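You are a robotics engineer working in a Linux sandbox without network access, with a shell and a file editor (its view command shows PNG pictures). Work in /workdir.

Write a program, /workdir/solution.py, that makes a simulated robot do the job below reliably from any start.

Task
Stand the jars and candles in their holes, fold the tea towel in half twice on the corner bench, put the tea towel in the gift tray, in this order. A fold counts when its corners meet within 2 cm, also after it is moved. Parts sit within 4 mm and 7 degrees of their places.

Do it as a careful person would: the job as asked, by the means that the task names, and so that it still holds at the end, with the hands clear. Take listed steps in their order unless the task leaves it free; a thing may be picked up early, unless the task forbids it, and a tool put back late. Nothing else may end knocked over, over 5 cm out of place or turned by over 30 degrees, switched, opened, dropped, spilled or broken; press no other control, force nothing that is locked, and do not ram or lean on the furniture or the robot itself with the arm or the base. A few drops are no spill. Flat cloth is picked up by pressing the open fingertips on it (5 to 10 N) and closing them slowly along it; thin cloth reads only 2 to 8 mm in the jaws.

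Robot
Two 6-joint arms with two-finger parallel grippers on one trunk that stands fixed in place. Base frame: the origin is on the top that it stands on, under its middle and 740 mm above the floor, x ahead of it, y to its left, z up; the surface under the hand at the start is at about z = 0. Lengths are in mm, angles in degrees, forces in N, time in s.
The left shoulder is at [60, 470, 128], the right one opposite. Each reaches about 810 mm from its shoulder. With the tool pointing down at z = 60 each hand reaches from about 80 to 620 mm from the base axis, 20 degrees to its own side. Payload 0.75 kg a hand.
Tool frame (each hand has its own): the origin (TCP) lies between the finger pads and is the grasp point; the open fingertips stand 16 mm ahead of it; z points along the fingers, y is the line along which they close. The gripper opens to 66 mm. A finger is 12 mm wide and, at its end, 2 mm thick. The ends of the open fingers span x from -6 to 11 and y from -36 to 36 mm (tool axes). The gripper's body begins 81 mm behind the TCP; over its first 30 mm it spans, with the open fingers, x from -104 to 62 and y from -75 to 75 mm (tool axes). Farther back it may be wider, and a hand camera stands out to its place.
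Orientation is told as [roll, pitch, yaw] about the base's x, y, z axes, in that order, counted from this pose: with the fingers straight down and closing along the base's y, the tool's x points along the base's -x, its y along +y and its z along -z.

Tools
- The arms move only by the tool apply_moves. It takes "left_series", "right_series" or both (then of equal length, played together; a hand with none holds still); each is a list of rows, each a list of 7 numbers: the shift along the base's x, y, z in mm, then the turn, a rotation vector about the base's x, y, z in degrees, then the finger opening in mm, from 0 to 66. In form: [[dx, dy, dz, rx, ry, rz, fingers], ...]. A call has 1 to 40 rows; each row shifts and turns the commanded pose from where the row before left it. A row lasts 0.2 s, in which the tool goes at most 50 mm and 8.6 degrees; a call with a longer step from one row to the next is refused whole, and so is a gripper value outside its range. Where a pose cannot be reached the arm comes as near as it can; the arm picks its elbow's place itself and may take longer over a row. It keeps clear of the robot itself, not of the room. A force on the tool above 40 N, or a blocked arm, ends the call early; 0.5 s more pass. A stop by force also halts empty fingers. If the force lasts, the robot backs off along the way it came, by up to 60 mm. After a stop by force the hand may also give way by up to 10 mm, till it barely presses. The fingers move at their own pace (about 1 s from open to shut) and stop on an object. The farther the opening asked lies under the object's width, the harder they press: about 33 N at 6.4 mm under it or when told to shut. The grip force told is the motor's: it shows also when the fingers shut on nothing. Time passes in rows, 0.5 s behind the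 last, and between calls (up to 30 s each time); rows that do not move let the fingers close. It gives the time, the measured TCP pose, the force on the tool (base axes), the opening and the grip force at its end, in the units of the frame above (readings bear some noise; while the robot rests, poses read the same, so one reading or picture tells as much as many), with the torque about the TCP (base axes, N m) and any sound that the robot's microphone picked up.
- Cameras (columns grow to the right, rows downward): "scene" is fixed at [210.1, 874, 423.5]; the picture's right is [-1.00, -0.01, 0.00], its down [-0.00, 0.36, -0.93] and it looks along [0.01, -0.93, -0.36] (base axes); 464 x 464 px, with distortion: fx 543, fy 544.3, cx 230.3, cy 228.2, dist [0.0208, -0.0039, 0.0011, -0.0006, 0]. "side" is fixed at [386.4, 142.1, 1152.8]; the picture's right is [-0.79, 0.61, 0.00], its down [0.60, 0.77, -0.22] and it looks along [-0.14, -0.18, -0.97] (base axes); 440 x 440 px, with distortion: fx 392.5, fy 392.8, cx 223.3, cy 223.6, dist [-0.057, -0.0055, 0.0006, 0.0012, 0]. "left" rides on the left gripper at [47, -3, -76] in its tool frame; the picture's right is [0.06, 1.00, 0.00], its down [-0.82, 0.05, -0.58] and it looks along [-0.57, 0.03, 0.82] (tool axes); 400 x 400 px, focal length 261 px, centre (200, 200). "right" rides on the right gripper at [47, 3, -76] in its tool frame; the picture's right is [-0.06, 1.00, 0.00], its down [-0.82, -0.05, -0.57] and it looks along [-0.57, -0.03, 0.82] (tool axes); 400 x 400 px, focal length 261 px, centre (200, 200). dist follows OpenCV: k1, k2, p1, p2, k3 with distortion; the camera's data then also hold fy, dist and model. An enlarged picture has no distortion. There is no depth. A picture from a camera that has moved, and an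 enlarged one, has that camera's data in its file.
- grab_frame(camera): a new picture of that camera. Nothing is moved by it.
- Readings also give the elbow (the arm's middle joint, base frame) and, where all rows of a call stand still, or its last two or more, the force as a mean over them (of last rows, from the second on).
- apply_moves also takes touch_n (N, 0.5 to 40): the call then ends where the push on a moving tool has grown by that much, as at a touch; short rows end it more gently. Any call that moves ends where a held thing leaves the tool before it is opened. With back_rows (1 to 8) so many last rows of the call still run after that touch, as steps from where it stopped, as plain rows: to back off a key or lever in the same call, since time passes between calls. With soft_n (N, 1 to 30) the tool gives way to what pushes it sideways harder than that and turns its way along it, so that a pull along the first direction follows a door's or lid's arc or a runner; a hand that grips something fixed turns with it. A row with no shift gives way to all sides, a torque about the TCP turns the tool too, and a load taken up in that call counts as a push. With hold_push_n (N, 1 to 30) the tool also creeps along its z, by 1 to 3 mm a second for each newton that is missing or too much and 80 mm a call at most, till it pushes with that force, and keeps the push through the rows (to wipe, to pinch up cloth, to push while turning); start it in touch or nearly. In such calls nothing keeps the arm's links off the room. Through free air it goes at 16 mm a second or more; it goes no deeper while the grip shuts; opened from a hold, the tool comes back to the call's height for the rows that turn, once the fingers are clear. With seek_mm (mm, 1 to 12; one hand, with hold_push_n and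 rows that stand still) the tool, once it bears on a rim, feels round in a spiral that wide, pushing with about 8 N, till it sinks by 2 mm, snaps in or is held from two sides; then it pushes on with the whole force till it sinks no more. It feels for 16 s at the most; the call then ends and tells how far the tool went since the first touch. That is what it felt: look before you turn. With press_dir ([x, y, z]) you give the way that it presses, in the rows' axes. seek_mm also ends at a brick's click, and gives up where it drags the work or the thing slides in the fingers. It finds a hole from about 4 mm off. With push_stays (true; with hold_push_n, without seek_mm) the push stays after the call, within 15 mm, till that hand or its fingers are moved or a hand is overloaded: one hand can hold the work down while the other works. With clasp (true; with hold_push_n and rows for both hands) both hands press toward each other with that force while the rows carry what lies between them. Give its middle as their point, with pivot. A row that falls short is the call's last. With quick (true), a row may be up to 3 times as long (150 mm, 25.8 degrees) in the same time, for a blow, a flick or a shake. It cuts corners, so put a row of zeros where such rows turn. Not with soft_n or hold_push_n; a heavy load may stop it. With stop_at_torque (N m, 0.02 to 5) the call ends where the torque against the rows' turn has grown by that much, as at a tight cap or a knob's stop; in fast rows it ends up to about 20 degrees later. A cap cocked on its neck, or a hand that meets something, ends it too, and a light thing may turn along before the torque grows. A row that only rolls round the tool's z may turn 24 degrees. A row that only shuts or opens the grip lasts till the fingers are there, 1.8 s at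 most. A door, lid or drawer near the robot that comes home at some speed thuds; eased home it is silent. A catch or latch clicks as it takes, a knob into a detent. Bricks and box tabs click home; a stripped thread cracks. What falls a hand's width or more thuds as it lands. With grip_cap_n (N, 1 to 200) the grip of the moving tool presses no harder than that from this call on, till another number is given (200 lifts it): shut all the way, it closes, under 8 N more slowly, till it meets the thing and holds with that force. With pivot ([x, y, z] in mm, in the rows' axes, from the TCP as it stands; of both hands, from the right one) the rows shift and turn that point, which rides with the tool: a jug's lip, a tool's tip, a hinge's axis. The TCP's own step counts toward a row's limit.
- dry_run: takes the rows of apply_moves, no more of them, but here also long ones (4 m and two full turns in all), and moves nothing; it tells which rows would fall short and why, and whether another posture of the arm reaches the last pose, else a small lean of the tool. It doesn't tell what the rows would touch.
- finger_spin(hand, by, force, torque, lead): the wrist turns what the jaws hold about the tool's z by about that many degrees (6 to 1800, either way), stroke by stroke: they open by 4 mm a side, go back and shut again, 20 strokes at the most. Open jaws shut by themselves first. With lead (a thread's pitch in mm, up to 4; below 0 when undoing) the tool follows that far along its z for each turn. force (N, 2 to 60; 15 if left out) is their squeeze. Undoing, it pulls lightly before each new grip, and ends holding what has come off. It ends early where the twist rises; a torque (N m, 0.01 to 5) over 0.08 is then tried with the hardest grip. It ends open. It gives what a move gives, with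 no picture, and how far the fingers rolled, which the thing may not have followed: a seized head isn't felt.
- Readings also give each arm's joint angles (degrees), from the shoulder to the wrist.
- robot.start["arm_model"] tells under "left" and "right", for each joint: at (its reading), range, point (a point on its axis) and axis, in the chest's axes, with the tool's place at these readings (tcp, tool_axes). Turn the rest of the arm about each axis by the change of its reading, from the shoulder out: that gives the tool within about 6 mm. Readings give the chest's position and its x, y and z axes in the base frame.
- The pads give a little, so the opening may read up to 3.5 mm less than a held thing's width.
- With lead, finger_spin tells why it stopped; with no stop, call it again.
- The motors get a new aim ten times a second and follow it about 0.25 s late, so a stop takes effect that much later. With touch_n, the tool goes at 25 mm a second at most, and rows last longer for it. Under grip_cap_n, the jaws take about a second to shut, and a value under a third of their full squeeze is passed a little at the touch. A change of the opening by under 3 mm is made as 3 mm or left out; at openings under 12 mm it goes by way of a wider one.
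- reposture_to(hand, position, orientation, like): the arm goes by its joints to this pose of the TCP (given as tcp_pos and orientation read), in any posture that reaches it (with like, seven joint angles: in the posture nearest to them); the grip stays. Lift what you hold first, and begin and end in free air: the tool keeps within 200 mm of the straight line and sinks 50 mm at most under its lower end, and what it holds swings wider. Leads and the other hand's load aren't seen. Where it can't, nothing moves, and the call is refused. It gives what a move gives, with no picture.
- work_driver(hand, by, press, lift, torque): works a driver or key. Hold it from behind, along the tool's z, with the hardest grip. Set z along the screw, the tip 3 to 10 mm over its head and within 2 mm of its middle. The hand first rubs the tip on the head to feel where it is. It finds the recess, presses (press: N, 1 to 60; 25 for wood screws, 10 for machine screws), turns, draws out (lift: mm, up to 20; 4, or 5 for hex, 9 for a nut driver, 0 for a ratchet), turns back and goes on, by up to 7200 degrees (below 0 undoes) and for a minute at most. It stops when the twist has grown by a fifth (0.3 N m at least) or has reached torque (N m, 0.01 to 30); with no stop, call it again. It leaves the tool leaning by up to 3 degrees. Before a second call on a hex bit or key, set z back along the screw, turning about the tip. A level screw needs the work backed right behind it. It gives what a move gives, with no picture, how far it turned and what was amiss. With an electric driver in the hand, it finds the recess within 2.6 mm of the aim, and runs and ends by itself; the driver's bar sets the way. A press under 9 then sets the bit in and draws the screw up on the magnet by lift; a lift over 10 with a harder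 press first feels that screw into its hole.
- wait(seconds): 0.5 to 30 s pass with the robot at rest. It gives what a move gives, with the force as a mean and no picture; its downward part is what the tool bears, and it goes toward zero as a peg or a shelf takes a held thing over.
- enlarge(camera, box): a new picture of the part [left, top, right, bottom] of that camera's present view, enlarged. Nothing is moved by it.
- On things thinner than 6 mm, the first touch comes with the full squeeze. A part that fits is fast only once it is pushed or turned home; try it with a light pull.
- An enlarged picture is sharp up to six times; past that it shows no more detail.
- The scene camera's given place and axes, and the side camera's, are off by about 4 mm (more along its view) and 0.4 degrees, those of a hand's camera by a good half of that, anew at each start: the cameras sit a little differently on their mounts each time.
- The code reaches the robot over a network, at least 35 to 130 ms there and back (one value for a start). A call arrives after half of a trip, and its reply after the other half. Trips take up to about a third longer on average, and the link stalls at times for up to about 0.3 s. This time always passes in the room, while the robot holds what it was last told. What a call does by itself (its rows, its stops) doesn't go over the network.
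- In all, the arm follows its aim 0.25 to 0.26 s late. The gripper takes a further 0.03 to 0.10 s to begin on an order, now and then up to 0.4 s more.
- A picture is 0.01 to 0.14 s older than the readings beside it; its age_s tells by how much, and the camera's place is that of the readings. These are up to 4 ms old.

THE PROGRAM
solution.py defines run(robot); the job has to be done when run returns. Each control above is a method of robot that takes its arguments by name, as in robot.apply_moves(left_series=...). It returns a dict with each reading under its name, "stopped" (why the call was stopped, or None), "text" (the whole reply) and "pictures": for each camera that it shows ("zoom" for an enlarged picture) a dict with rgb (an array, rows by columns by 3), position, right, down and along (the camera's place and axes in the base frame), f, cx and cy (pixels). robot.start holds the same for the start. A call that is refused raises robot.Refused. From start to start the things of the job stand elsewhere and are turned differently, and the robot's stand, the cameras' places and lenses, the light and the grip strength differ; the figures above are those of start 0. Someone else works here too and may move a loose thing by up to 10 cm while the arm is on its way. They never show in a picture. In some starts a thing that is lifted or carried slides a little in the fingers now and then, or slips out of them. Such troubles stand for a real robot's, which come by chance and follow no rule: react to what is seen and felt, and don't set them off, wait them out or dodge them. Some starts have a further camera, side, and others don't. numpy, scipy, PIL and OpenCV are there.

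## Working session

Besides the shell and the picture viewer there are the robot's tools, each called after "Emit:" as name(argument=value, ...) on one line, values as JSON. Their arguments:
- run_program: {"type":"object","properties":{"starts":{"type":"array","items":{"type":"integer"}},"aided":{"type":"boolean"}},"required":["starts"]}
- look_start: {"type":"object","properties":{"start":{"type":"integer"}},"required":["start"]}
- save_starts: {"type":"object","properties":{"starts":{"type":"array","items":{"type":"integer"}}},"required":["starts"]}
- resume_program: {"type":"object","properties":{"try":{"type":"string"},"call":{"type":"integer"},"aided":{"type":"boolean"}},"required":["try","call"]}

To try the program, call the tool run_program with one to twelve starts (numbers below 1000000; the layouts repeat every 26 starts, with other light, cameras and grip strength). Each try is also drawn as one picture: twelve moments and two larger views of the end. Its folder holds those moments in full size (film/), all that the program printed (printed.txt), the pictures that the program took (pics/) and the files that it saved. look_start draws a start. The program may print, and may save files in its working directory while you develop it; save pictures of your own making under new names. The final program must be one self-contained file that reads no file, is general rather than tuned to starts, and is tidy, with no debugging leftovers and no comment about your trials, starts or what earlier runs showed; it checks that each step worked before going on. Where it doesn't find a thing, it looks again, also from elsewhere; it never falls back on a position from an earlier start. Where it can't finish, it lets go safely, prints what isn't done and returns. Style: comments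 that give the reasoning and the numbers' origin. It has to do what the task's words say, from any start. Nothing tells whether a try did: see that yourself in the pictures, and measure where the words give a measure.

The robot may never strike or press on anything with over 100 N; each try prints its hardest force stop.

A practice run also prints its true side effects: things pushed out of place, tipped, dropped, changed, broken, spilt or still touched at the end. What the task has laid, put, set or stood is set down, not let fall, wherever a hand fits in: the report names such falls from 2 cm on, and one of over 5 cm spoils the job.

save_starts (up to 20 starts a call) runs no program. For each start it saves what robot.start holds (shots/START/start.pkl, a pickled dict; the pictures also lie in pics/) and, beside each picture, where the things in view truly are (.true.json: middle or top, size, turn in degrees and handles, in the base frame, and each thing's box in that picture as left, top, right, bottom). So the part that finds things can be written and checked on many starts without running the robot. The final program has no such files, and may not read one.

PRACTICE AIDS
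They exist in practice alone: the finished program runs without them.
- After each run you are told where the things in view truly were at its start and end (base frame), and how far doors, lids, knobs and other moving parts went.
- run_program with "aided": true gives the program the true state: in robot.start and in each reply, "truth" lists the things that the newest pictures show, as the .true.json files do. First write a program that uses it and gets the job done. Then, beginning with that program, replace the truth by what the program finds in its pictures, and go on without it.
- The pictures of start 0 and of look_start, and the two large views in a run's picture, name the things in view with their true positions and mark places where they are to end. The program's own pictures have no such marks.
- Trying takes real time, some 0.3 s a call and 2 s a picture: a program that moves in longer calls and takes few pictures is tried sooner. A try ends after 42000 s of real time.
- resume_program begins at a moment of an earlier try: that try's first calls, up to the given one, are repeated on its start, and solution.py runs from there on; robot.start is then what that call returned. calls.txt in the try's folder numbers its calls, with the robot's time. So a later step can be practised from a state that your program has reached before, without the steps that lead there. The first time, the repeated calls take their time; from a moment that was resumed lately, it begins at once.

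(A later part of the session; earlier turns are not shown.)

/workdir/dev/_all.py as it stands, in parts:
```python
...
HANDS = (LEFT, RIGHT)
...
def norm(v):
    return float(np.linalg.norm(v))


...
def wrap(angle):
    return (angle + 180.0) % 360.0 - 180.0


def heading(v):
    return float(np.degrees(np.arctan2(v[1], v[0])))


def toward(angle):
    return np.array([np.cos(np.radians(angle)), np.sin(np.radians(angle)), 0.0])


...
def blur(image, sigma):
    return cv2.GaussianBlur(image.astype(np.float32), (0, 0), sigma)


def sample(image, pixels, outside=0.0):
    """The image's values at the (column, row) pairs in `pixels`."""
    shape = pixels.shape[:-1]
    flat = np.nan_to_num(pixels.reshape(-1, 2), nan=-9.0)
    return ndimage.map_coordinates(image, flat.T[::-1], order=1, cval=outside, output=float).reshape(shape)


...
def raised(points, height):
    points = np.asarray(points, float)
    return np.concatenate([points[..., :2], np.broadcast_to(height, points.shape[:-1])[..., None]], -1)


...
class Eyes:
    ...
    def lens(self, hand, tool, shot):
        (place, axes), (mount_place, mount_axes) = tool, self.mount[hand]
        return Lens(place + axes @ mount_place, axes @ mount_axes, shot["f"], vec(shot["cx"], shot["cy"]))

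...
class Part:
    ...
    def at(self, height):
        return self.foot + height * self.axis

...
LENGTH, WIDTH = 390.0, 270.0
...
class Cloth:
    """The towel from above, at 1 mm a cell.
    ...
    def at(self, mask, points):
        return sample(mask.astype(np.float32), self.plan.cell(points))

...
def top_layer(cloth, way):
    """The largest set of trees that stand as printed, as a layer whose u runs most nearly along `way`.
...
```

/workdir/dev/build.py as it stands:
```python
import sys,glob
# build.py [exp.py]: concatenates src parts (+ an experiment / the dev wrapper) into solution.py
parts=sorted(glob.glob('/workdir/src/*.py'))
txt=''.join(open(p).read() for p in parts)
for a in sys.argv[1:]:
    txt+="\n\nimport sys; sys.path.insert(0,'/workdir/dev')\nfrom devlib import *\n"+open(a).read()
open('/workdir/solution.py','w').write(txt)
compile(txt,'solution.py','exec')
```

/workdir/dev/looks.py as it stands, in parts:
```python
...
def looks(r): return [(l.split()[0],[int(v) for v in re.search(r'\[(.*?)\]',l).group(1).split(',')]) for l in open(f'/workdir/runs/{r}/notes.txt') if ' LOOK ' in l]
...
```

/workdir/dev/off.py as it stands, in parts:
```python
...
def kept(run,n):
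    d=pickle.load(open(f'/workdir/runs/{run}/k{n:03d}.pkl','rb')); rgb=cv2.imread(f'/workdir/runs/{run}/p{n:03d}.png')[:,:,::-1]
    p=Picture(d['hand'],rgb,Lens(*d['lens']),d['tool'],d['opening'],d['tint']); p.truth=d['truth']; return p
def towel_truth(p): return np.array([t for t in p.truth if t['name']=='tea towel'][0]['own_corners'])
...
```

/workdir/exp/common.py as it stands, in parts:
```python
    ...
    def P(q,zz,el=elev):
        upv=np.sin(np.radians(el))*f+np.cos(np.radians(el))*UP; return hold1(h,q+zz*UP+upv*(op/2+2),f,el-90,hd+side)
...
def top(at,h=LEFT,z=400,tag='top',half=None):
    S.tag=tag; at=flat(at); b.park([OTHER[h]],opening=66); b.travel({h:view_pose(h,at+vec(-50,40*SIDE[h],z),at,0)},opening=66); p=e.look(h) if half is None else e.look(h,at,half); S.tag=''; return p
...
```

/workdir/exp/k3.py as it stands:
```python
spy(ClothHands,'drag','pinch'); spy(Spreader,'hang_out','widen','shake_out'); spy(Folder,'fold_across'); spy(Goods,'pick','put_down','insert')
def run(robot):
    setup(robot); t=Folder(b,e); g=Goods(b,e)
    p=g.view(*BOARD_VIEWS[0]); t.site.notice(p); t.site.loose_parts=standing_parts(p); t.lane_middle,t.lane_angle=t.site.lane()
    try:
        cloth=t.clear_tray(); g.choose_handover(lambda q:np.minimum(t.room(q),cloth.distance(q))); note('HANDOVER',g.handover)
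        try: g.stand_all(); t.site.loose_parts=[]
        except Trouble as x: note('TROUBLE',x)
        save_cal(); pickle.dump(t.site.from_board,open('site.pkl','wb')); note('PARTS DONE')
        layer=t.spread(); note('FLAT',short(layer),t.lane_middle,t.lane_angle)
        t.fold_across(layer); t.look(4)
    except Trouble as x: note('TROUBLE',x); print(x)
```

View /workdir/viz/a.png

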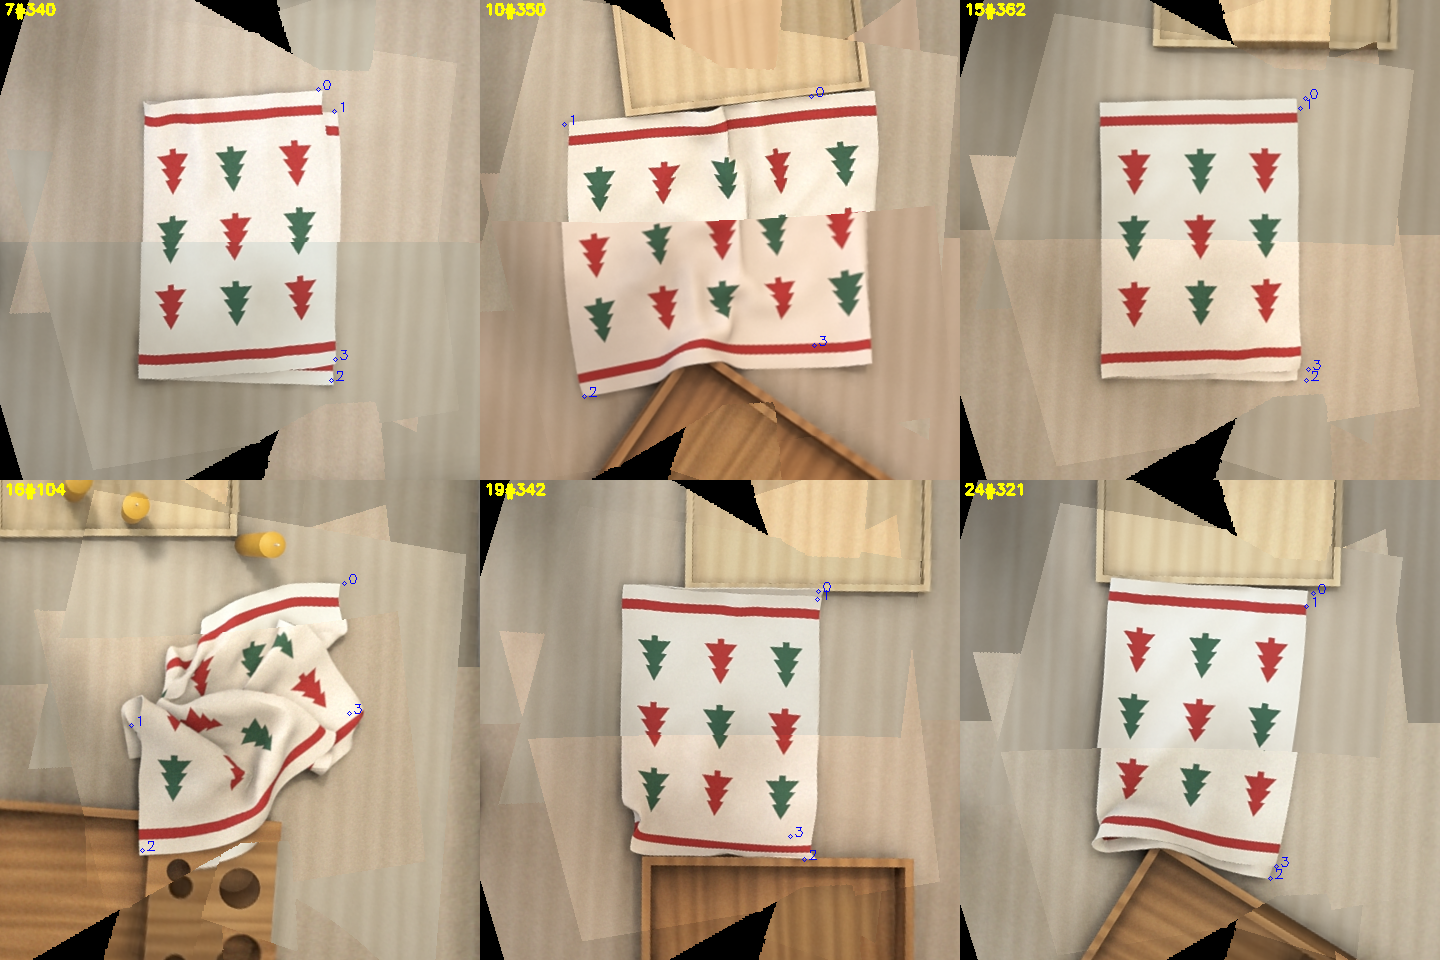

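```bash
cd /workdir; sed -n 140,212p src/30_picture.py | grep -n "def \|class " ; grep -n "def look" -A26 src/45_eyes.py; grep -n "def looking_at" -A16 src/45_eyes.py; grep -n "def track_tray" -A30 src/45_eyes.py; sed -n 1,40p src/40_tray.py; grep -n "def kept" -A8 dev/*.py | head -14; grep -n "def towel_truth" -A4 dev/*.py | head; grep -l fold_across runs/*/notes.txt
```

```text
4:    def woodiness(self):
9:def find_edges(image, pixels, normals, span, floor):
20:def fit_edges(outline, measure, start, spread, spans):
36:        def misfit(x):
51:def camera_offset(picture):
65:    def outline(offset):
10:def looking_at(hand, eye, target, facing):
11-    """The tool pose with the camera at `eye` and `target` in clear view, its far side toward `facing`."""
12-    axes = tool_axes(facing)
13-    now, wanted = axes @ CLEAR_VIEW, unit(target - eye)
14-    axes = turn(unit(np.cross(now, wanted)) * np.degrees(np.arccos(np.clip(now @ wanted, -1, 1)))) @ axes
15-    return eye - axes @ CAMERA_PLACE[hand], axes
16-
17-
18-class Eyes:
19-    """Takes the hand cameras' pictures, and keeps the tray and the arms' errors up to date by them."""
20-
21-    def __init__(self, body):
22-        self.body, self.robot = body, body.robot
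23-        self.survey = Survey(body)
24-        self.mount, self.room, self.tint = {}, {}, dict.fromkeys(HANDS)
25-        for hand in HANDS:
26-            shot = self.robot.start["pictures"][hand]
27-            told = Rotation.from_matrix(np.array([shot["right"], shot["down"], shot["along"]]).T).as_matrix()
28-            self.mount[hand] = [CAMERA_PLACE[hand].copy(), body.arm[hand].read_axes.T @ told]
29-            picture = self.picture(hand, shot)
30-            self.measure_mount(picture)
31-            clear = np.pad(~picture.fingers(66), 1)
32-            self.room[hand] = (ndimage.distance_transform_edt(clear) - ndimage.distance_transform_edt(~clear))[1:-1, 1:-1]
33-
34-    @property
35-    def tray(self):
36-        return self.survey.tray
--
58:    def look(self, hand, points=None, margin=0.0):
59-        """A new picture; with `points`, enlarged to hold them and `margin` mm around them."""
60-        if points is not None:
61-            shot = self.robot.start["pictures"][hand]
62-            size = shot["rgb"].shape[0]
63-            lens = self.lens(hand, self.body.arm[hand].pose, shot)
64-            around = np.reshape(points, (-1, 1, 3)) + margin * raised(circle(8), 0)
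65-            pixels = np.clip(np.nan_to_num(lens.pixels(around.reshape(-1, 3))), 0, size)
66-            low, high = pixels.min(0), pixels.max(0)
67-            side = int(np.clip((high - low).max(), size / 5, size))
68-            left, top = np.clip((low + high - side) / 2, 0, size - side).astype(int).tolist()
69-            if side < 0.9 * size:
70-                reply = self.robot.enlarge(camera=hand, box=[left, top, left + side, top + side])
71-                return self.picture(hand, reply["pictures"]["zoom"])
72-        return self.picture(hand, self.robot.grab_frame(camera=hand)["pictures"][hand])
73-
74-    def room_in_view(self, hand, pose, points):
75-        """How many pixels the worst of `points` would lie clear of the open fingers and the picture's rim."""
76-        lens = self.lens(hand, pose, self.robot.start["pictures"][hand])
77-        return sample(self.room[hand], lens.pixels(np.array(points)), -300.0).min()
78-
79:    def look_at_tray(self, hand):
80-        corners = TRAY_HALF * [[1, 1], [1, -1], [-1, -1], [-1, 1]]
81-        return self.look(hand, self.tray.to_base(corners, TRAY_TOP), 40)
82-
83-    def track_tray(self, picture, least=60):
84-        """Learns from a picture that shows the tray where it is expected; says whether it did."""
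85-        spread = np.sqrt(np.diag(self.survey.doubt(picture)))
86-        fit = lambda start: fit_tray(picture, self.tray, 3 * spread + [1, 1, 1, 5, 5, 5], (12, 9, 6, 4, 2.5), start)
87-        best = fit(np.zeros(6))
88-        if best[3] < 0.9:
89-            best = max(best, fit(self.aim_at_tray(picture, self.tray)), key=lambda result: result[2])
90-        change, information, count, share = best
91-        if count < least or share < 0.62 or self.survey.surprise(picture, change, information) > 40:
92-            return False
93-        self.survey.learn(picture, change, information)
94-        self.refresh(picture)
95-        return True
96-
97-    @staticmethod
98-    def aim_at_tray(picture, tray):
99-        """The camera's turn that best lays the tray's outline over the wood in the picture."""
100-        own = Plan(-TRAY_HALF + 4, TRAY_HALF, 10.0).xy.reshape(-1, 2)
101-        points = tray.to_base(own, TRAY_TOP)
102-        rim, outward = box_sides(0, TRAY_HALF, 20)
103-        around = tray.to_base(rim + 14 * outward, TRAY_TOP / 2)
104-        wood = blur(1.0 * picture.wood - picture.bench, 1.5)
105-
10:def looking_at(hand, eye, target, facing):
11-    """The tool pose with the camera at `eye` and `target` in clear view, its far side toward `facing`."""
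12-    axes = tool_axes(facing)
13-    now, wanted = axes @ CLEAR_VIEW, unit(target - eye)
14-    axes = turn(unit(np.cross(now, wanted)) * np.degrees(np.arccos(np.clip(now @ wanted, -1, 1)))) @ axes
15-    return eye - axes @ CAMERA_PLACE[hand], axes
16-
17-
18-class Eyes:
19-    """Takes the hand cameras' pictures, and keeps the tray and the arms' errors up to date by them."""
20-
21-    def __init__(self, body):
22-        self.body, self.robot = body, body.robot
23-        self.survey = Survey(body)
24-        self.mount, self.room, self.tint = {}, {}, dict.fromkeys(HANDS)
25-        for hand in HANDS:
26-            shot = self.robot.start["pictures"][hand]
83:    def track_tray(self, picture, least=60):
84-        """Learns from a picture that shows the tray where it is expected; says whether it did."""
85-        spread = np.sqrt(np.diag(self.survey.doubt(picture)))
86-        fit = lambda start: fit_tray(picture, self.tray, 3 * spread + [1, 1, 1, 5, 5, 5], (12, 9, 6, 4, 2.5), start)
87-        best = fit(np.zeros(6))
88-        if best[3] < 0.9:
89-            best = max(best, fit(self.aim_at_tray(picture, self.tray)), key=lambda result: result[2])
90-        change, information, count, share = best
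91-        if count < least or share < 0.62 or self.survey.surprise(picture, change, information) > 40:
92-            return False
93-        self.survey.learn(picture, change, information)
94-        self.refresh(picture)
95-        return True
96-
97-    @staticmethod
98-    def aim_at_tray(picture, tray):
99-        """The camera's turn that best lays the tray's outline over the wood in the picture."""
100-        own = Plan(-TRAY_HALF + 4, TRAY_HALF, 10.0).xy.reshape(-1, 2)
101-        points = tray.to_base(own, TRAY_TOP)
102-        rim, outward = box_sides(0, TRAY_HALF, 20)
103-        around = tray.to_base(rim + 14 * outward, TRAY_TOP / 2)
104-        wood = blur(1.0 * picture.wood - picture.bench, 1.5)
105-
106-        def score(turned):
107-            lens = picture.lens.moved(vec(picture.lens.axes @ turned, 0, 0, 0))
108-            return sample(wood, lens.pixels(points)).sum() - 2 * sample(wood, lens.pixels(around)).sum()
109-
110-        best = np.zeros(3)
111-        for step, count in ((2.0, 4), (0.7, 2)):
112-            steps = step * np.arange(-count, count + 1)
113-            best = max((best + (a, b, c) for a in steps for b in steps for c in (-1.5 * step, 0, 1.5 * step)), key=score)


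# ---------------------------------------------------------------- the gift tray

# Measured in pictures, in the tray's own frame: x across it, y toward the holes.
TRAY_HALF, TRAY_TOP, TRAY_FLOOR = vec(128, 155), 24.0, 6.0
BAY_MIDDLE, BAY_HALF = vec(0, -57), vec(120, 90)
JAR, CANDLE = "jar", "candle"
HOLE_RADIUS = {JAR: 19.5, CANDLE: 11.5}
HOLES = [(kind, vec(x, y)) for kind, y in ((JAR, 122), (CANDLE, 62)) for x in (-75, 0, 75)]


def box_sides(middle, half, count):
    """Points along a rectangle's sides and the outward normal at each."""
    points, normals = [], []
    for normal in ((1, 0), (0, 1), (-1, 0), (0, -1)):
        for share in np.linspace(-0.95, 0.95, count):
            points.append(middle + half * (vec(normal) + share * vec(normal[::-1])))
            normals.append(normal)
    return np.array(points), np.array(normals, float)


def circle(count):
    angles = np.linspace(0, 2 * np.pi, count, endpoint=False)
    return np.stack([np.cos(angles), np.sin(angles)], 1)


def raised(points, height):
    points = np.asarray(points, float)
    return np.concatenate([points[..., :2], np.broadcast_to(height, points.shape[:-1])[..., None]], -1)


class Tray:
    """The tray's pose on the bench: x, y and yaw."""

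    def __init__(self, pose):
        self.pose = vec(pose)

    def to_base(self, points, height):
        return raised(points, height) @ turn_z(self.pose[2]).T + vec(self.pose[:2], 0)
dev/off.py:16:def kept(run,n):
dev/off.py-17-    d=pickle.load(open(f'/workdir/runs/{run}/k{n:03d}.pkl','rb')); rgb=cv2.imread(f'/workdir/runs/{run}/p{n:03d}.png')[:,:,::-1]
dev/off.py-18-    p=Picture(d['hand'],rgb,Lens(*d['lens']),d['tool'],d['opening'],d['tint']); p.truth=d['truth']; return p
dev/off.py-19-def towel_truth(p): return np.array([t for t in p.truth if t['name']=='tea towel'][0]['own_corners'])
dev/off.py-20-def plan_rgb(p,plan,z=2): return np.clip(plan.draw(p.lens,p.rgb,z),0,255).astype(np.uint8)[:,:,::-1].copy()
dev/off.py-21-def moves(run):
dev/off.py-22-    f=open(f'/workdir/runs/{run}/moves.pkl','rb'); o=[]
dev/off.py-23-    while True:
dev/off.py-24-        try: o.append(pickle.load(f))
dev/off.py:19:def towel_truth(p): return np.array([t for t in p.truth if t['name']=='tea towel'][0]['own_corners'])
dev/off.py-20-def plan_rgb(p,plan,z=2): return np.clip(plan.draw(p.lens,p.rgb,z),0,255).astype(np.uint8)[:,:,::-1].copy()
dev/off.py-21-def moves(run):
dev/off.py-22-    f=open(f'/workdir/runs/{run}/moves.pkl','rb'); o=[]
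dev/off.py-23-    while True:
runs/087_start10/notes.txt
runs/087_start12/notes.txt
runs/087_start24/notes.txt
runs/087_start5/notes.txt
runs/088_start10/notes.txt
runs/088_start15/notes.txt
runs/088_start19/notes.txt
runs/088_start24/notes.txt
runs/088_start7/notes.txt
```

```bash
cd /workdir; cat > src/72_stack_sight.py <<'EOF'


# ---------------------------------------------------------------- measuring the folded towel

def cloth_end(picture, starts, way):
    """How far toward `way` the cloth goes on from `starts`, which lie on white; layers below count too.

    The end is the outermost step down from white, in blue, in which bench, board and tray are all
    darker than the towel by a fifth or more. Shade is no such step, as it comes on slowly."""
    steps = np.arange(0, 56, 0.5)
    pixels = picture.lens.pixels(raised(starts[:, None] + steps[:, None] * way, 2.0))
    ends = []
    for blue in sample(blur(picture.rgb[..., 2], 0.7), pixels):
        white = np.percentile(blue[:12], 75)
        inner, outer = blue[:-8], ndimage.maximum_filter1d(blue, 7)[8:]
        falls = np.flatnonzero((inner > 0.85 * white) & (outer < 0.88 * inner))
        if len(falls):
            last = max(falls[-1] - 3, 0)
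            ends.append(steps[last + np.convolve(blue[last:last + 12], [-1, -1, 0, 1, 1], "valid").argmax() + 2])
    return float(np.median(ends)) if len(ends) > len(starts) / 2 else np.nan


class Half:
    """The towel folded once: its top layer, counted from the open end, and what shows of the one below.

    For each side (the sign of v): `end_gap` and `side_gap` tell how far the lower layer stands out
    at that corner, and `crease` at which u the fold lies."""

    def __init__(self, top, pictures):
        self.top, self.end_gap, self.side_gap, self.crease = top, {}, {}, {}
        for side, picture in pictures.items():
            vs = side * np.arange(70, 110, 3)
            self.end_gap[side] = cloth_end(picture, top.at(12, vs), -top.u) - 12
            self.crease[side] = cloth_end(picture, top.at(181, vs), top.u) + 181
            self.side_gap[side] = cloth_end(picture, top.at(np.arange(10, 50, 3), side * 125), side * top.v) + 125 - WIDTH / 2
EOF
cat > dev/t63.py <<'EOF'
from looks import *
for r in ('087_start5','087_start12','087_start10','087_start24','088_start7','088_start15','088_start19','088_start24'):
    call,ns=looks(r)[-1]; P=[kept(r,n) for n in ns]; C=np.array(towel_truth(P[-1]))
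    if norm(C[0]-C[1])>60 and norm(C[2]-C[3])>60: continue
    pics={}
    for h in HANDS:
        p=[p for p in P if p.hand==h][-1]; c=Cloth([p],4); t=top_layer(c,-toward(0)); H=Half(t,{1:p,-1:p})
        print(r,h[0],len(t.own),*[f'{k} '+' '.join('%5.1f'%getattr(H,k)[s] for s in (1,-1))+' |' for k in ('end_gap','side_gap','crease')])
    for i,j in ((2,3),(1,0)) if (C[0]-C[3])@t.v<0 else ((1,0),(2,3)): print('    true',np.round([(C[j]-C[i])@t.u,(C[i]-C[j])@t.v,C[i][2],C[j][2]]))
EOF
python3 dev/build.py exp/base.py exp/k3.py; cd dev; head -5 off.py; python3 t63.py
```

```text
import sys,pickle,glob,json; sys.path.insert(0,'/workdir/dev')
import numpy as np
_src=''.join(open(p).read() for p in sorted(glob.glob('/workdir/src/*.py')))
exec(compile(_src,'/workdir/dev/_all.py','exec')); open('/workdir/dev/_all.py','w').write(_src)
np.set_printoptions(precision=2,suppress=True,linewidth=200)
087_start5 l 9 end_gap  -1.0   1.0 | side_gap  19.0   1.0 | crease 195.8 196.0 |
087_start5 r 7 end_gap  -0.5   1.5 | side_gap  17.8   2.8 | crease 196.0 195.5 |
    true [-24.  21.   1.   1.]
    true [-6. 17.  1.  1.]
087_start12 l 7 end_gap  -0.2   0.0 | side_gap   5.5   0.0 | crease 195.0 196.5 |
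087_start12 r 7 end_gap   0.0   0.0 | side_gap   2.0   4.2 | crease 195.5   nan |
    true [ 1.  6.  1. 12.]
    true [-23.  19.   1.   1.]
088_start7 l 7 end_gap   1.0  12.5 | side_gap  19.5   1.5 | crease   nan 190.5 |
088_start7 r 7 end_gap   0.8  10.0 | side_gap  17.5   4.0 | crease 195.8 190.8 |
    true [-5. 21.  6.  2.]
    true [15. 23.  1.  2.]
088_start15 l 7 end_gap   0.2   1.0 | side_gap  11.0   1.2 | crease   nan 197.0 |
088_start15 r 7 end_gap   1.0   1.0 | side_gap  11.5   3.5 | crease 196.0   nan |
    true [-2. 11.  3.  3.]
    true [-5. 10.  1.  2.]
088_start19 l 6 end_gap   3.8   0.2 | side_gap  16.0   6.5 | crease 191.5 196.0 |
088_start19 r 9 end_gap   2.2   0.2 | side_gap  -8.0   nan | crease 192.2 195.5 |
    true [15. 22. 28.  1.]
    true [-1.  8.  8. 13.]
088_start24 l 9 end_gap  -2.0   1.0 | side_gap  20.0   1.5 | crease 194.0 196.5 |
088_start24 r 7 end_gap  -1.5   1.0 | side_gap  13.5   3.2 | crease 193.8   nan |
    true [-5. 13.  1.  2.]
    true [-6. 14.  1.  3.]
```

```bash
cd /workdir/dev; cat > t64.py <<'EOF'
from looks import *
def shear(t):
    M=np.linalg.lstsq(np.c_[t.own,np.ones(len(t.own))],t.places[:,:2],rcond=None)[0]; return wrap(heading(M[1])-heading(M[0])-90), norm(M[0]), norm(M[1])
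for r in ('087_start5','087_start12','087_start10','087_start24','088_start7','088_start15','088_start19','088_start24'):
    for call,ns in looks(r)[-2:]:
        P=[kept(r,n) for n in ns]; C=np.array(towel_truth(P[-1])); o=[]
        for h in HANDS:
            t=top_layer(Cloth(P,2,favoured=h),toward(0))
            if t and len(t.own)>5: o+=[len(t.own),np.round(shear(t),3)]
        print(r,call,*o,' '.join('(%d,%d)'%tuple(c[:2]) for c in C))
EOF
python3 t64.py; cd ..
```

```text
087_start5 #75 15 [-1.61  1.01  0.99] 15 [-2.26  1.02  1.  ] (468,221) (204,209) (204,-64) (439,-30)
087_start5 #90 9 [-1.14  1.01  0.99] 9 [-1.1   1.02  1.  ] (399,229) (394,212) (385,-64) (408,-42)
087_start12 #73 15 [-0.87  0.99  1.  ] 16 [-1.49  0.99  1.01] (469,230) (187,222) (195,-53) (565,-15)
087_start12 #88 9 [0.86 1.01 1.  ] 9 [0.58 1.01 1.  ] (398,248) (375,229) (399,-30) (398,-24)
087_start10 #57 15 [-2.62  1.02  1.  ] 15 [-2.61  1.    0.99] (470,278) (205,235) (233,-34) (462,3)
087_start10 #62 14 [-2.27  1.02  1.01] 15 [-2.4   1.    0.99] (470,278) (205,235) (233,-34) (462,3)
087_start24 #59 14 [-2.06  0.99  0.99] 14 [-1.92  1.    0.99] (493,217) (229,235) (209,-28) (449,-41)
087_start24 #64 14 [-2.13  0.99  0.99] 14 [-1.92  1.01  0.99] (493,217) (229,235) (209,-28) (449,-41)
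088_start7 #325 15 [-0.91  1.03  0.99] 13 [-1.24  1.02  0.98] (563,159) (187,142) (193,-124) (440,-80)
088_start7 #340 9 [-2.33  0.98  1.01] 9 [-2.23  0.97  1.01] (376,172) (392,150) (389,-119) (393,-98)
088_start15 #347 15 [-2.64  1.    0.99] 15 [-2.99  1.    0.99] (472,130) (207,133) (190,-135) (480,-114)
088_start15 #362 9 [-1.02  1.    1.  ] 9 [-0.84  1.01  1.  ] (404,137) (399,127) (405,-145) (407,-134)
088_start19 #327 12 [4.61 1.   0.98] 11 [4.25 1.   0.97] (189,189) (432,164) (491,-89) (199,-72)
088_start19 #342 9 [1.64 1.   1.  ] 9 [1.76 1.   1.  ] (394,192) (393,184) (380,-76) (366,-53)
088_start24 #306 15 [-1.24  1.    1.  ] 15 [-1.77  1.01  0.99] (538,223) (201,229) (189,-41) (417,-25)
088_start24 #321 9 [-2.04  1.    0.99] 9 [0.4  1.01 0.99] (415,231) (408,218) (372,-54) (378,-42)
```

```bash
cd /workdir; for r in 087_start5 088_start7 088_start24; do ls -l --time-style=full-iso runs/$r/p001.png runs/$r/notes.txt | awk '{print $7,$9}'; done; cat dev/devlib.py | head -60; du -sh runs; df -h /workdir | tail -1
```

```text
00:38:06.853195881 runs/087_start5/notes.txt
00:33:31.085185802 runs/087_start5/p001.png
00:54:31.857231883 runs/088_start7/notes.txt
00:44:25.673209727 runs/088_start7/p001.png
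00:53:30.553229642 runs/088_start24/notes.txt
00:44:25.265209712 runs/088_start24/p001.png
# development wrapper: logs calls, truth and pictures
import pickle, json, cv2, numpy as np, time, os
np.set_printoptions(precision=1,suppress=True,linewidth=200)
class Spy:
    def __init__(s,robot,savepics=False):
        s._r=robot; s.start=robot.start; s.Refused=robot.Refused; s.truth=robot.start.get('truth'); s.n=0; s.np=0
        s.f=open('log.txt','w',buffering=1); s.clock=robot.start.get('clock',0); s.last=robot.start; s.savepics=savepics; s.tag=''
    def log(s,*a): print(*a,file=s.f)
    def __getattr__(s,name):
        fn=getattr(s._r,name)
        def call(**kw):
            s.n+=1
            try: r=fn(**kw)
            except s.Refused as e:
                s.log(f'#{s.n} {name} REFUSED {e}'); raise
            s.truth=r.get('truth',s.truth)
            if 'clock' in r:
                s.clock=r['clock']; s.last=r
                with open('moves.pkl','ab') as f: pickle.dump((name,kw,{k:v for k,v in r.items() if k not in('pictures','text','truth')}),f)
                o={k:(len(v) if k.endswith('series') else v) for k,v in kw.items()}
                hs=[h for h in('left','right') if h+'_series' in kw] or ['left','right']
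                s.log(f'#{s.n} t={s.clock} {name[:5]}',' '.join(f'{k[:6]}={v}' for k,v in o.items()),' | '.join(f"{h[0]} {r[h+'_tcp_pos']} {r[h+'_orientation']} F{r[h+'_wrist_force']} o{r[h+'_opening']} g{r[h+'_grasp_force']}" for h in hs))
                extra=[l for l in r['text'].split('\n') if not l.startswith(('clock','left_','right_','chest','left joints','right joints'))]
                if extra: s.log('   TEXT',extra)
            if r.get('pictures'):
                s.np+=1; p=list(r['pictures'].values())[0]
                s.log(f'#{s.n} pic {s.np} {kw} {s.tag}')
                pickle.dump(dict(pic={k:v for k,v in p.items() if k!='rgb'},kw=kw,tag=s.tag,call=s.n,last={k:v for k,v in s.last.items() if k not in('pictures','text','truth','arm_model')},truth=s.truth),open(f'p{s.np:03d}.pkl','wb'))
                cv2.imwrite(f'p{s.np:03d}.png',p['rgb'][:,:,::-1])
            return r
        return call
    def thing(s,name): return [t for t in s.truth if t['name']==name]
    def corners(s): return np.array(s.thing('tea towel')[0]['own_corners'])
    def towel(s,msg=''):
        t=s.thing('tea towel')[0]; m=f"   towel {msg} {[[int(v) for v in c] for c in t['own_corners']]} open {t['lies_open']} top {t['top_z']} "+str({k:v for k,v in t.items() if k not in('name','own_corners','lies_open','top_z','corners','box','centre')} or '')
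        s.log(m); print(m); return t
    def zoomat(s,cam,p,half):
        c=s.start['pictures'].get(cam) if cam in('scene','side') else None
        if c is None:
            c=s.grab_frame(camera=cam)['pictures'][cam]
            if cam in ('scene','side'): s.start['pictures'][cam]=c
        q=np.array([c['right'],c['down'],c['along']])@(np.array(p)-c['position']); u=c['f']*q[:2]/q[2]+[c['cx'],c['cy']]; r=c['f']*half/q[2]
        W=c['rgb'].shape[0]; r=min(r,W/2-1); u=np.clip(u,r,W-r)
        return s.enlarge(camera=cam,box=[int(v) for v in(u[0]-r,u[1]-r,u[0]+r,u[1]+r)])
2.0G	runs
/dev/vda        252G  3.6G   78G   5% /
```

```bash
cd /workdir; sed -n 1,9p src/45_eyes.py; sed -n 36,57p src/45_eyes.py; sed -n 113,130p src/45_eyes.py; cat src/50_survey.py; grep -n "def view" -A16 src/60_parts.py; grep -n "def look_at_holes" -A24 src/60_parts.py
```

```text
# ---------------------------------------------------------------- the hand cameras

CAMERA_PLACE = {LEFT: vec(47, -3, -76), RIGHT: vec(47, 3, -76)}
# The middle of what the open fingers leave clear in a hand camera's picture, in tool axes.
CLEAR_VIEW = unit(vec(-0.38, 0, 0.92))


        return self.survey.tray

    def measure_mount(self, picture):
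        offset, share = camera_offset(picture)
        if share > 0.7:
            self.mount[picture.hand][0] += offset
        return share > 0.7

    def lens(self, hand, tool, shot):
        (place, axes), (mount_place, mount_axes) = tool, self.mount[hand]
        return Lens(place + axes @ mount_place, axes @ mount_axes, shot["f"], vec(shot["cx"], shot["cy"]))

    def picture(self, hand, shot):
        arm = self.body.arm[hand]
        picture = Picture(hand, shot["rgb"], self.lens(hand, arm.pose, shot), arm.pose, arm.opening, self.tint[hand])
        picture.shot, picture.read_pose = shot, (arm.read_place, arm.read_axes)
        return picture

    def refresh(self, picture):
        picture.tool = self.body.arm[picture.hand].bias.true_pose(*picture.read_pose)
        picture.lens = self.lens(picture.hand, picture.tool, picture.shot)

            best = max((best + (a, b, c) for a in steps for b in steps for c in (-1.5 * step, 0, 1.5 * step)), key=score)
        return vec(picture.lens.axes @ best, 0, 0, 0)

    def find_tray(self, picture):
        """Looks for the tray anywhere in the picture; says whether it was found."""
        fits = []
        for pose in search_tray(picture):
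            _, _, count, share = fit = fit_tray(picture, Tray(pose), [3, 3, 3, 25, 25, 12], (12, 9, 6, 4, 2.5))
            if count > 90 and share > 0.68:
                fits.append((count * share ** 2, pose, fit))
        if not fits:
            return False
        _, pose, (change, information, _, _) = max(fits, key=lambda entry: entry[0])
        self.survey.restart_tray(pose)
        self.survey.learn(picture, change, information)
        self.refresh(picture)
        return True


# ---------------------------------------------------------------- finding the tray and the arms' errors

# Places of the camera, and rolls of the wrist, from which each hand looks at the tray. They
# spread over the postures in which the hand will work.
SURVEY_VIEWS = {
    RIGHT: [((330, -330, 300), 80), ((250, -230, 260), 0), ((330, -200, 300), -80), ((240, -120, 300), -130)],
    LEFT: [((300, 180, 330), -100), ((380, 60, 300), -50), ((270, 30, 220), 0), ((380, 60, 300), 60),
           ((280, 160, 300), 110)]}
OVERVIEWS = [((270, -330, 380), 0), ((250, -200, 380), 0), ((270, -450, 380), 0), ((330, -300, 330), -40)]


def view_pose(hand, eye, target, roll):
    """The reachable way of looking at `target` from near `eye` with the wrist nearest to `roll`."""
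    for pull in (0, 0.15, 0.3, 0.5):
        nearer = eye + pull * vec((target - eye)[:2], 0)
        poses = [looking_at(hand, nearer, target, facing) for facing in range(0, 360, 10)]
        poses = [pose for pose in poses if joint_margin(hand, *pose) > 3]
        if poses:
            return min(poses, key=lambda pose: abs(joints(hand, *pose)[5] - roll))
    return None


def locate_tray(body, eyes):
    for place, yaw in OVERVIEWS:
        body.travel({RIGHT: (vec(place), tool_axes(yaw))}, opening=66)
        picture = eyes.look(RIGHT)
        if eyes.tint[RIGHT] is None:
            eyes.tint[RIGHT] = picture.tint
        if eyes.find_tray(picture):
            return
    raise Trouble("the gift tray is not to be seen")


def survey_arms(body, eyes):
    body.park([LEFT], opening=66)
    eyes.tint[LEFT] = eyes.look(LEFT).tint
    locate_tray(body, eyes)
    for hand in (RIGHT, LEFT):
        for eye, roll in SURVEY_VIEWS[hand]:
            pose = view_pose(hand, vec(eye), vec(eyes.tray.pose[:2], TRAY_TOP), roll)
            if pose is not None:
                body.travel({hand: pose})
                eyes.track_tray(eyes.look_at_tray(hand))
        body.park([hand])
61:    def view(self, hand, eye, target, roll=0):
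62-        self.body.travel({hand: view_pose(hand, vec(eye), vec(target), roll)}, opening=66)
63-        return self.eyes.look(hand)
64-
65-    def holds(self, hand, kind):
66-        return abs(self.body.arm[hand].opening - (2 * PART_RADIUS[kind] - 2)) < 4
67-
68-    def in_hand(self, kind, picture):
69-        """The held part in tool axes; as it was gripped, if the picture does not tell."""
70-        return held_part(picture, kind, GRIP_HEIGHT[kind]) or Part(kind, PAD + GRIP_HEIGHT[kind] * UP, -UP)
71-
72-    def pick(self, hand, part, others, level=3.0):
73-        """Takes a standing part, looking twice on the way down; says whether the hand holds it."""
74-        body, arm, kind = self.body, self.body.arm[hand], part.kind
75-        opening = 2 * part.radius + 20
76-        axes = tool_axes(roomiest_yaw(hand, part.at(GRIP_HEIGHT[kind]), opening, others)[0])
77-        body.travel({hand: (part.at(part.height + 60) - axes @ PAD, axes)}, opening=66)
176:    def look_at_holes(self):
177-        """The parts that stand in holes, and the empty holes; finds the tray anew if it has been moved."""
178-        eyes = self.eyes
179-        for _ in range(3):
180-            middle = eyes.tray.to_base(vec(0, 90), TRAY_TOP)
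181-            eye = middle - 30 * toward(heading(middle - SHOULDER[RIGHT])) + 290 * UP
182-            rows = [eyes.tray.to_base(at, 70) for _, at in HOLES]
183-            poses = [looking_at(RIGHT, eye, middle, facing) for facing in range(0, 360, 10)]
184-            pose = max(poses, key=lambda pose: 20 * min(joint_margin(RIGHT, *pose) - 3, 0)
185-                       + min(eyes.room_in_view(RIGHT, pose, rows), 40) - 0.1 * abs(joints(RIGHT, *pose)[5]))
186-            self.body.travel({RIGHT: pose}, opening=66)
187-            picture = eyes.look(RIGHT)
188-            eyes.survey.loosen_tray(4, 1.5)
189-            if eyes.track_tray(picture):
190-                parts = [Part(kind, eyes.tray.to_base(at, TRAY_FLOOR)) for kind, at in HOLES]
191-                filled = [golden_top(picture, part) > 0.6 for part in parts]
192-                return ([part for part, full in zip(parts, filled) if full],
193-                        [hole for hole, full in zip(HOLES, filled) if not full])
194-            locate_tray(self.body, eyes)
195-        raise Trouble("the tray's holes are not to be seen")
196-
197-    def find(self, kinds, views):
198-        """A part of one of these kinds that is not in a hole, and the parts around it."""
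199-        for roll in (0, 70):
200-            for hand, eye, target in views:
```

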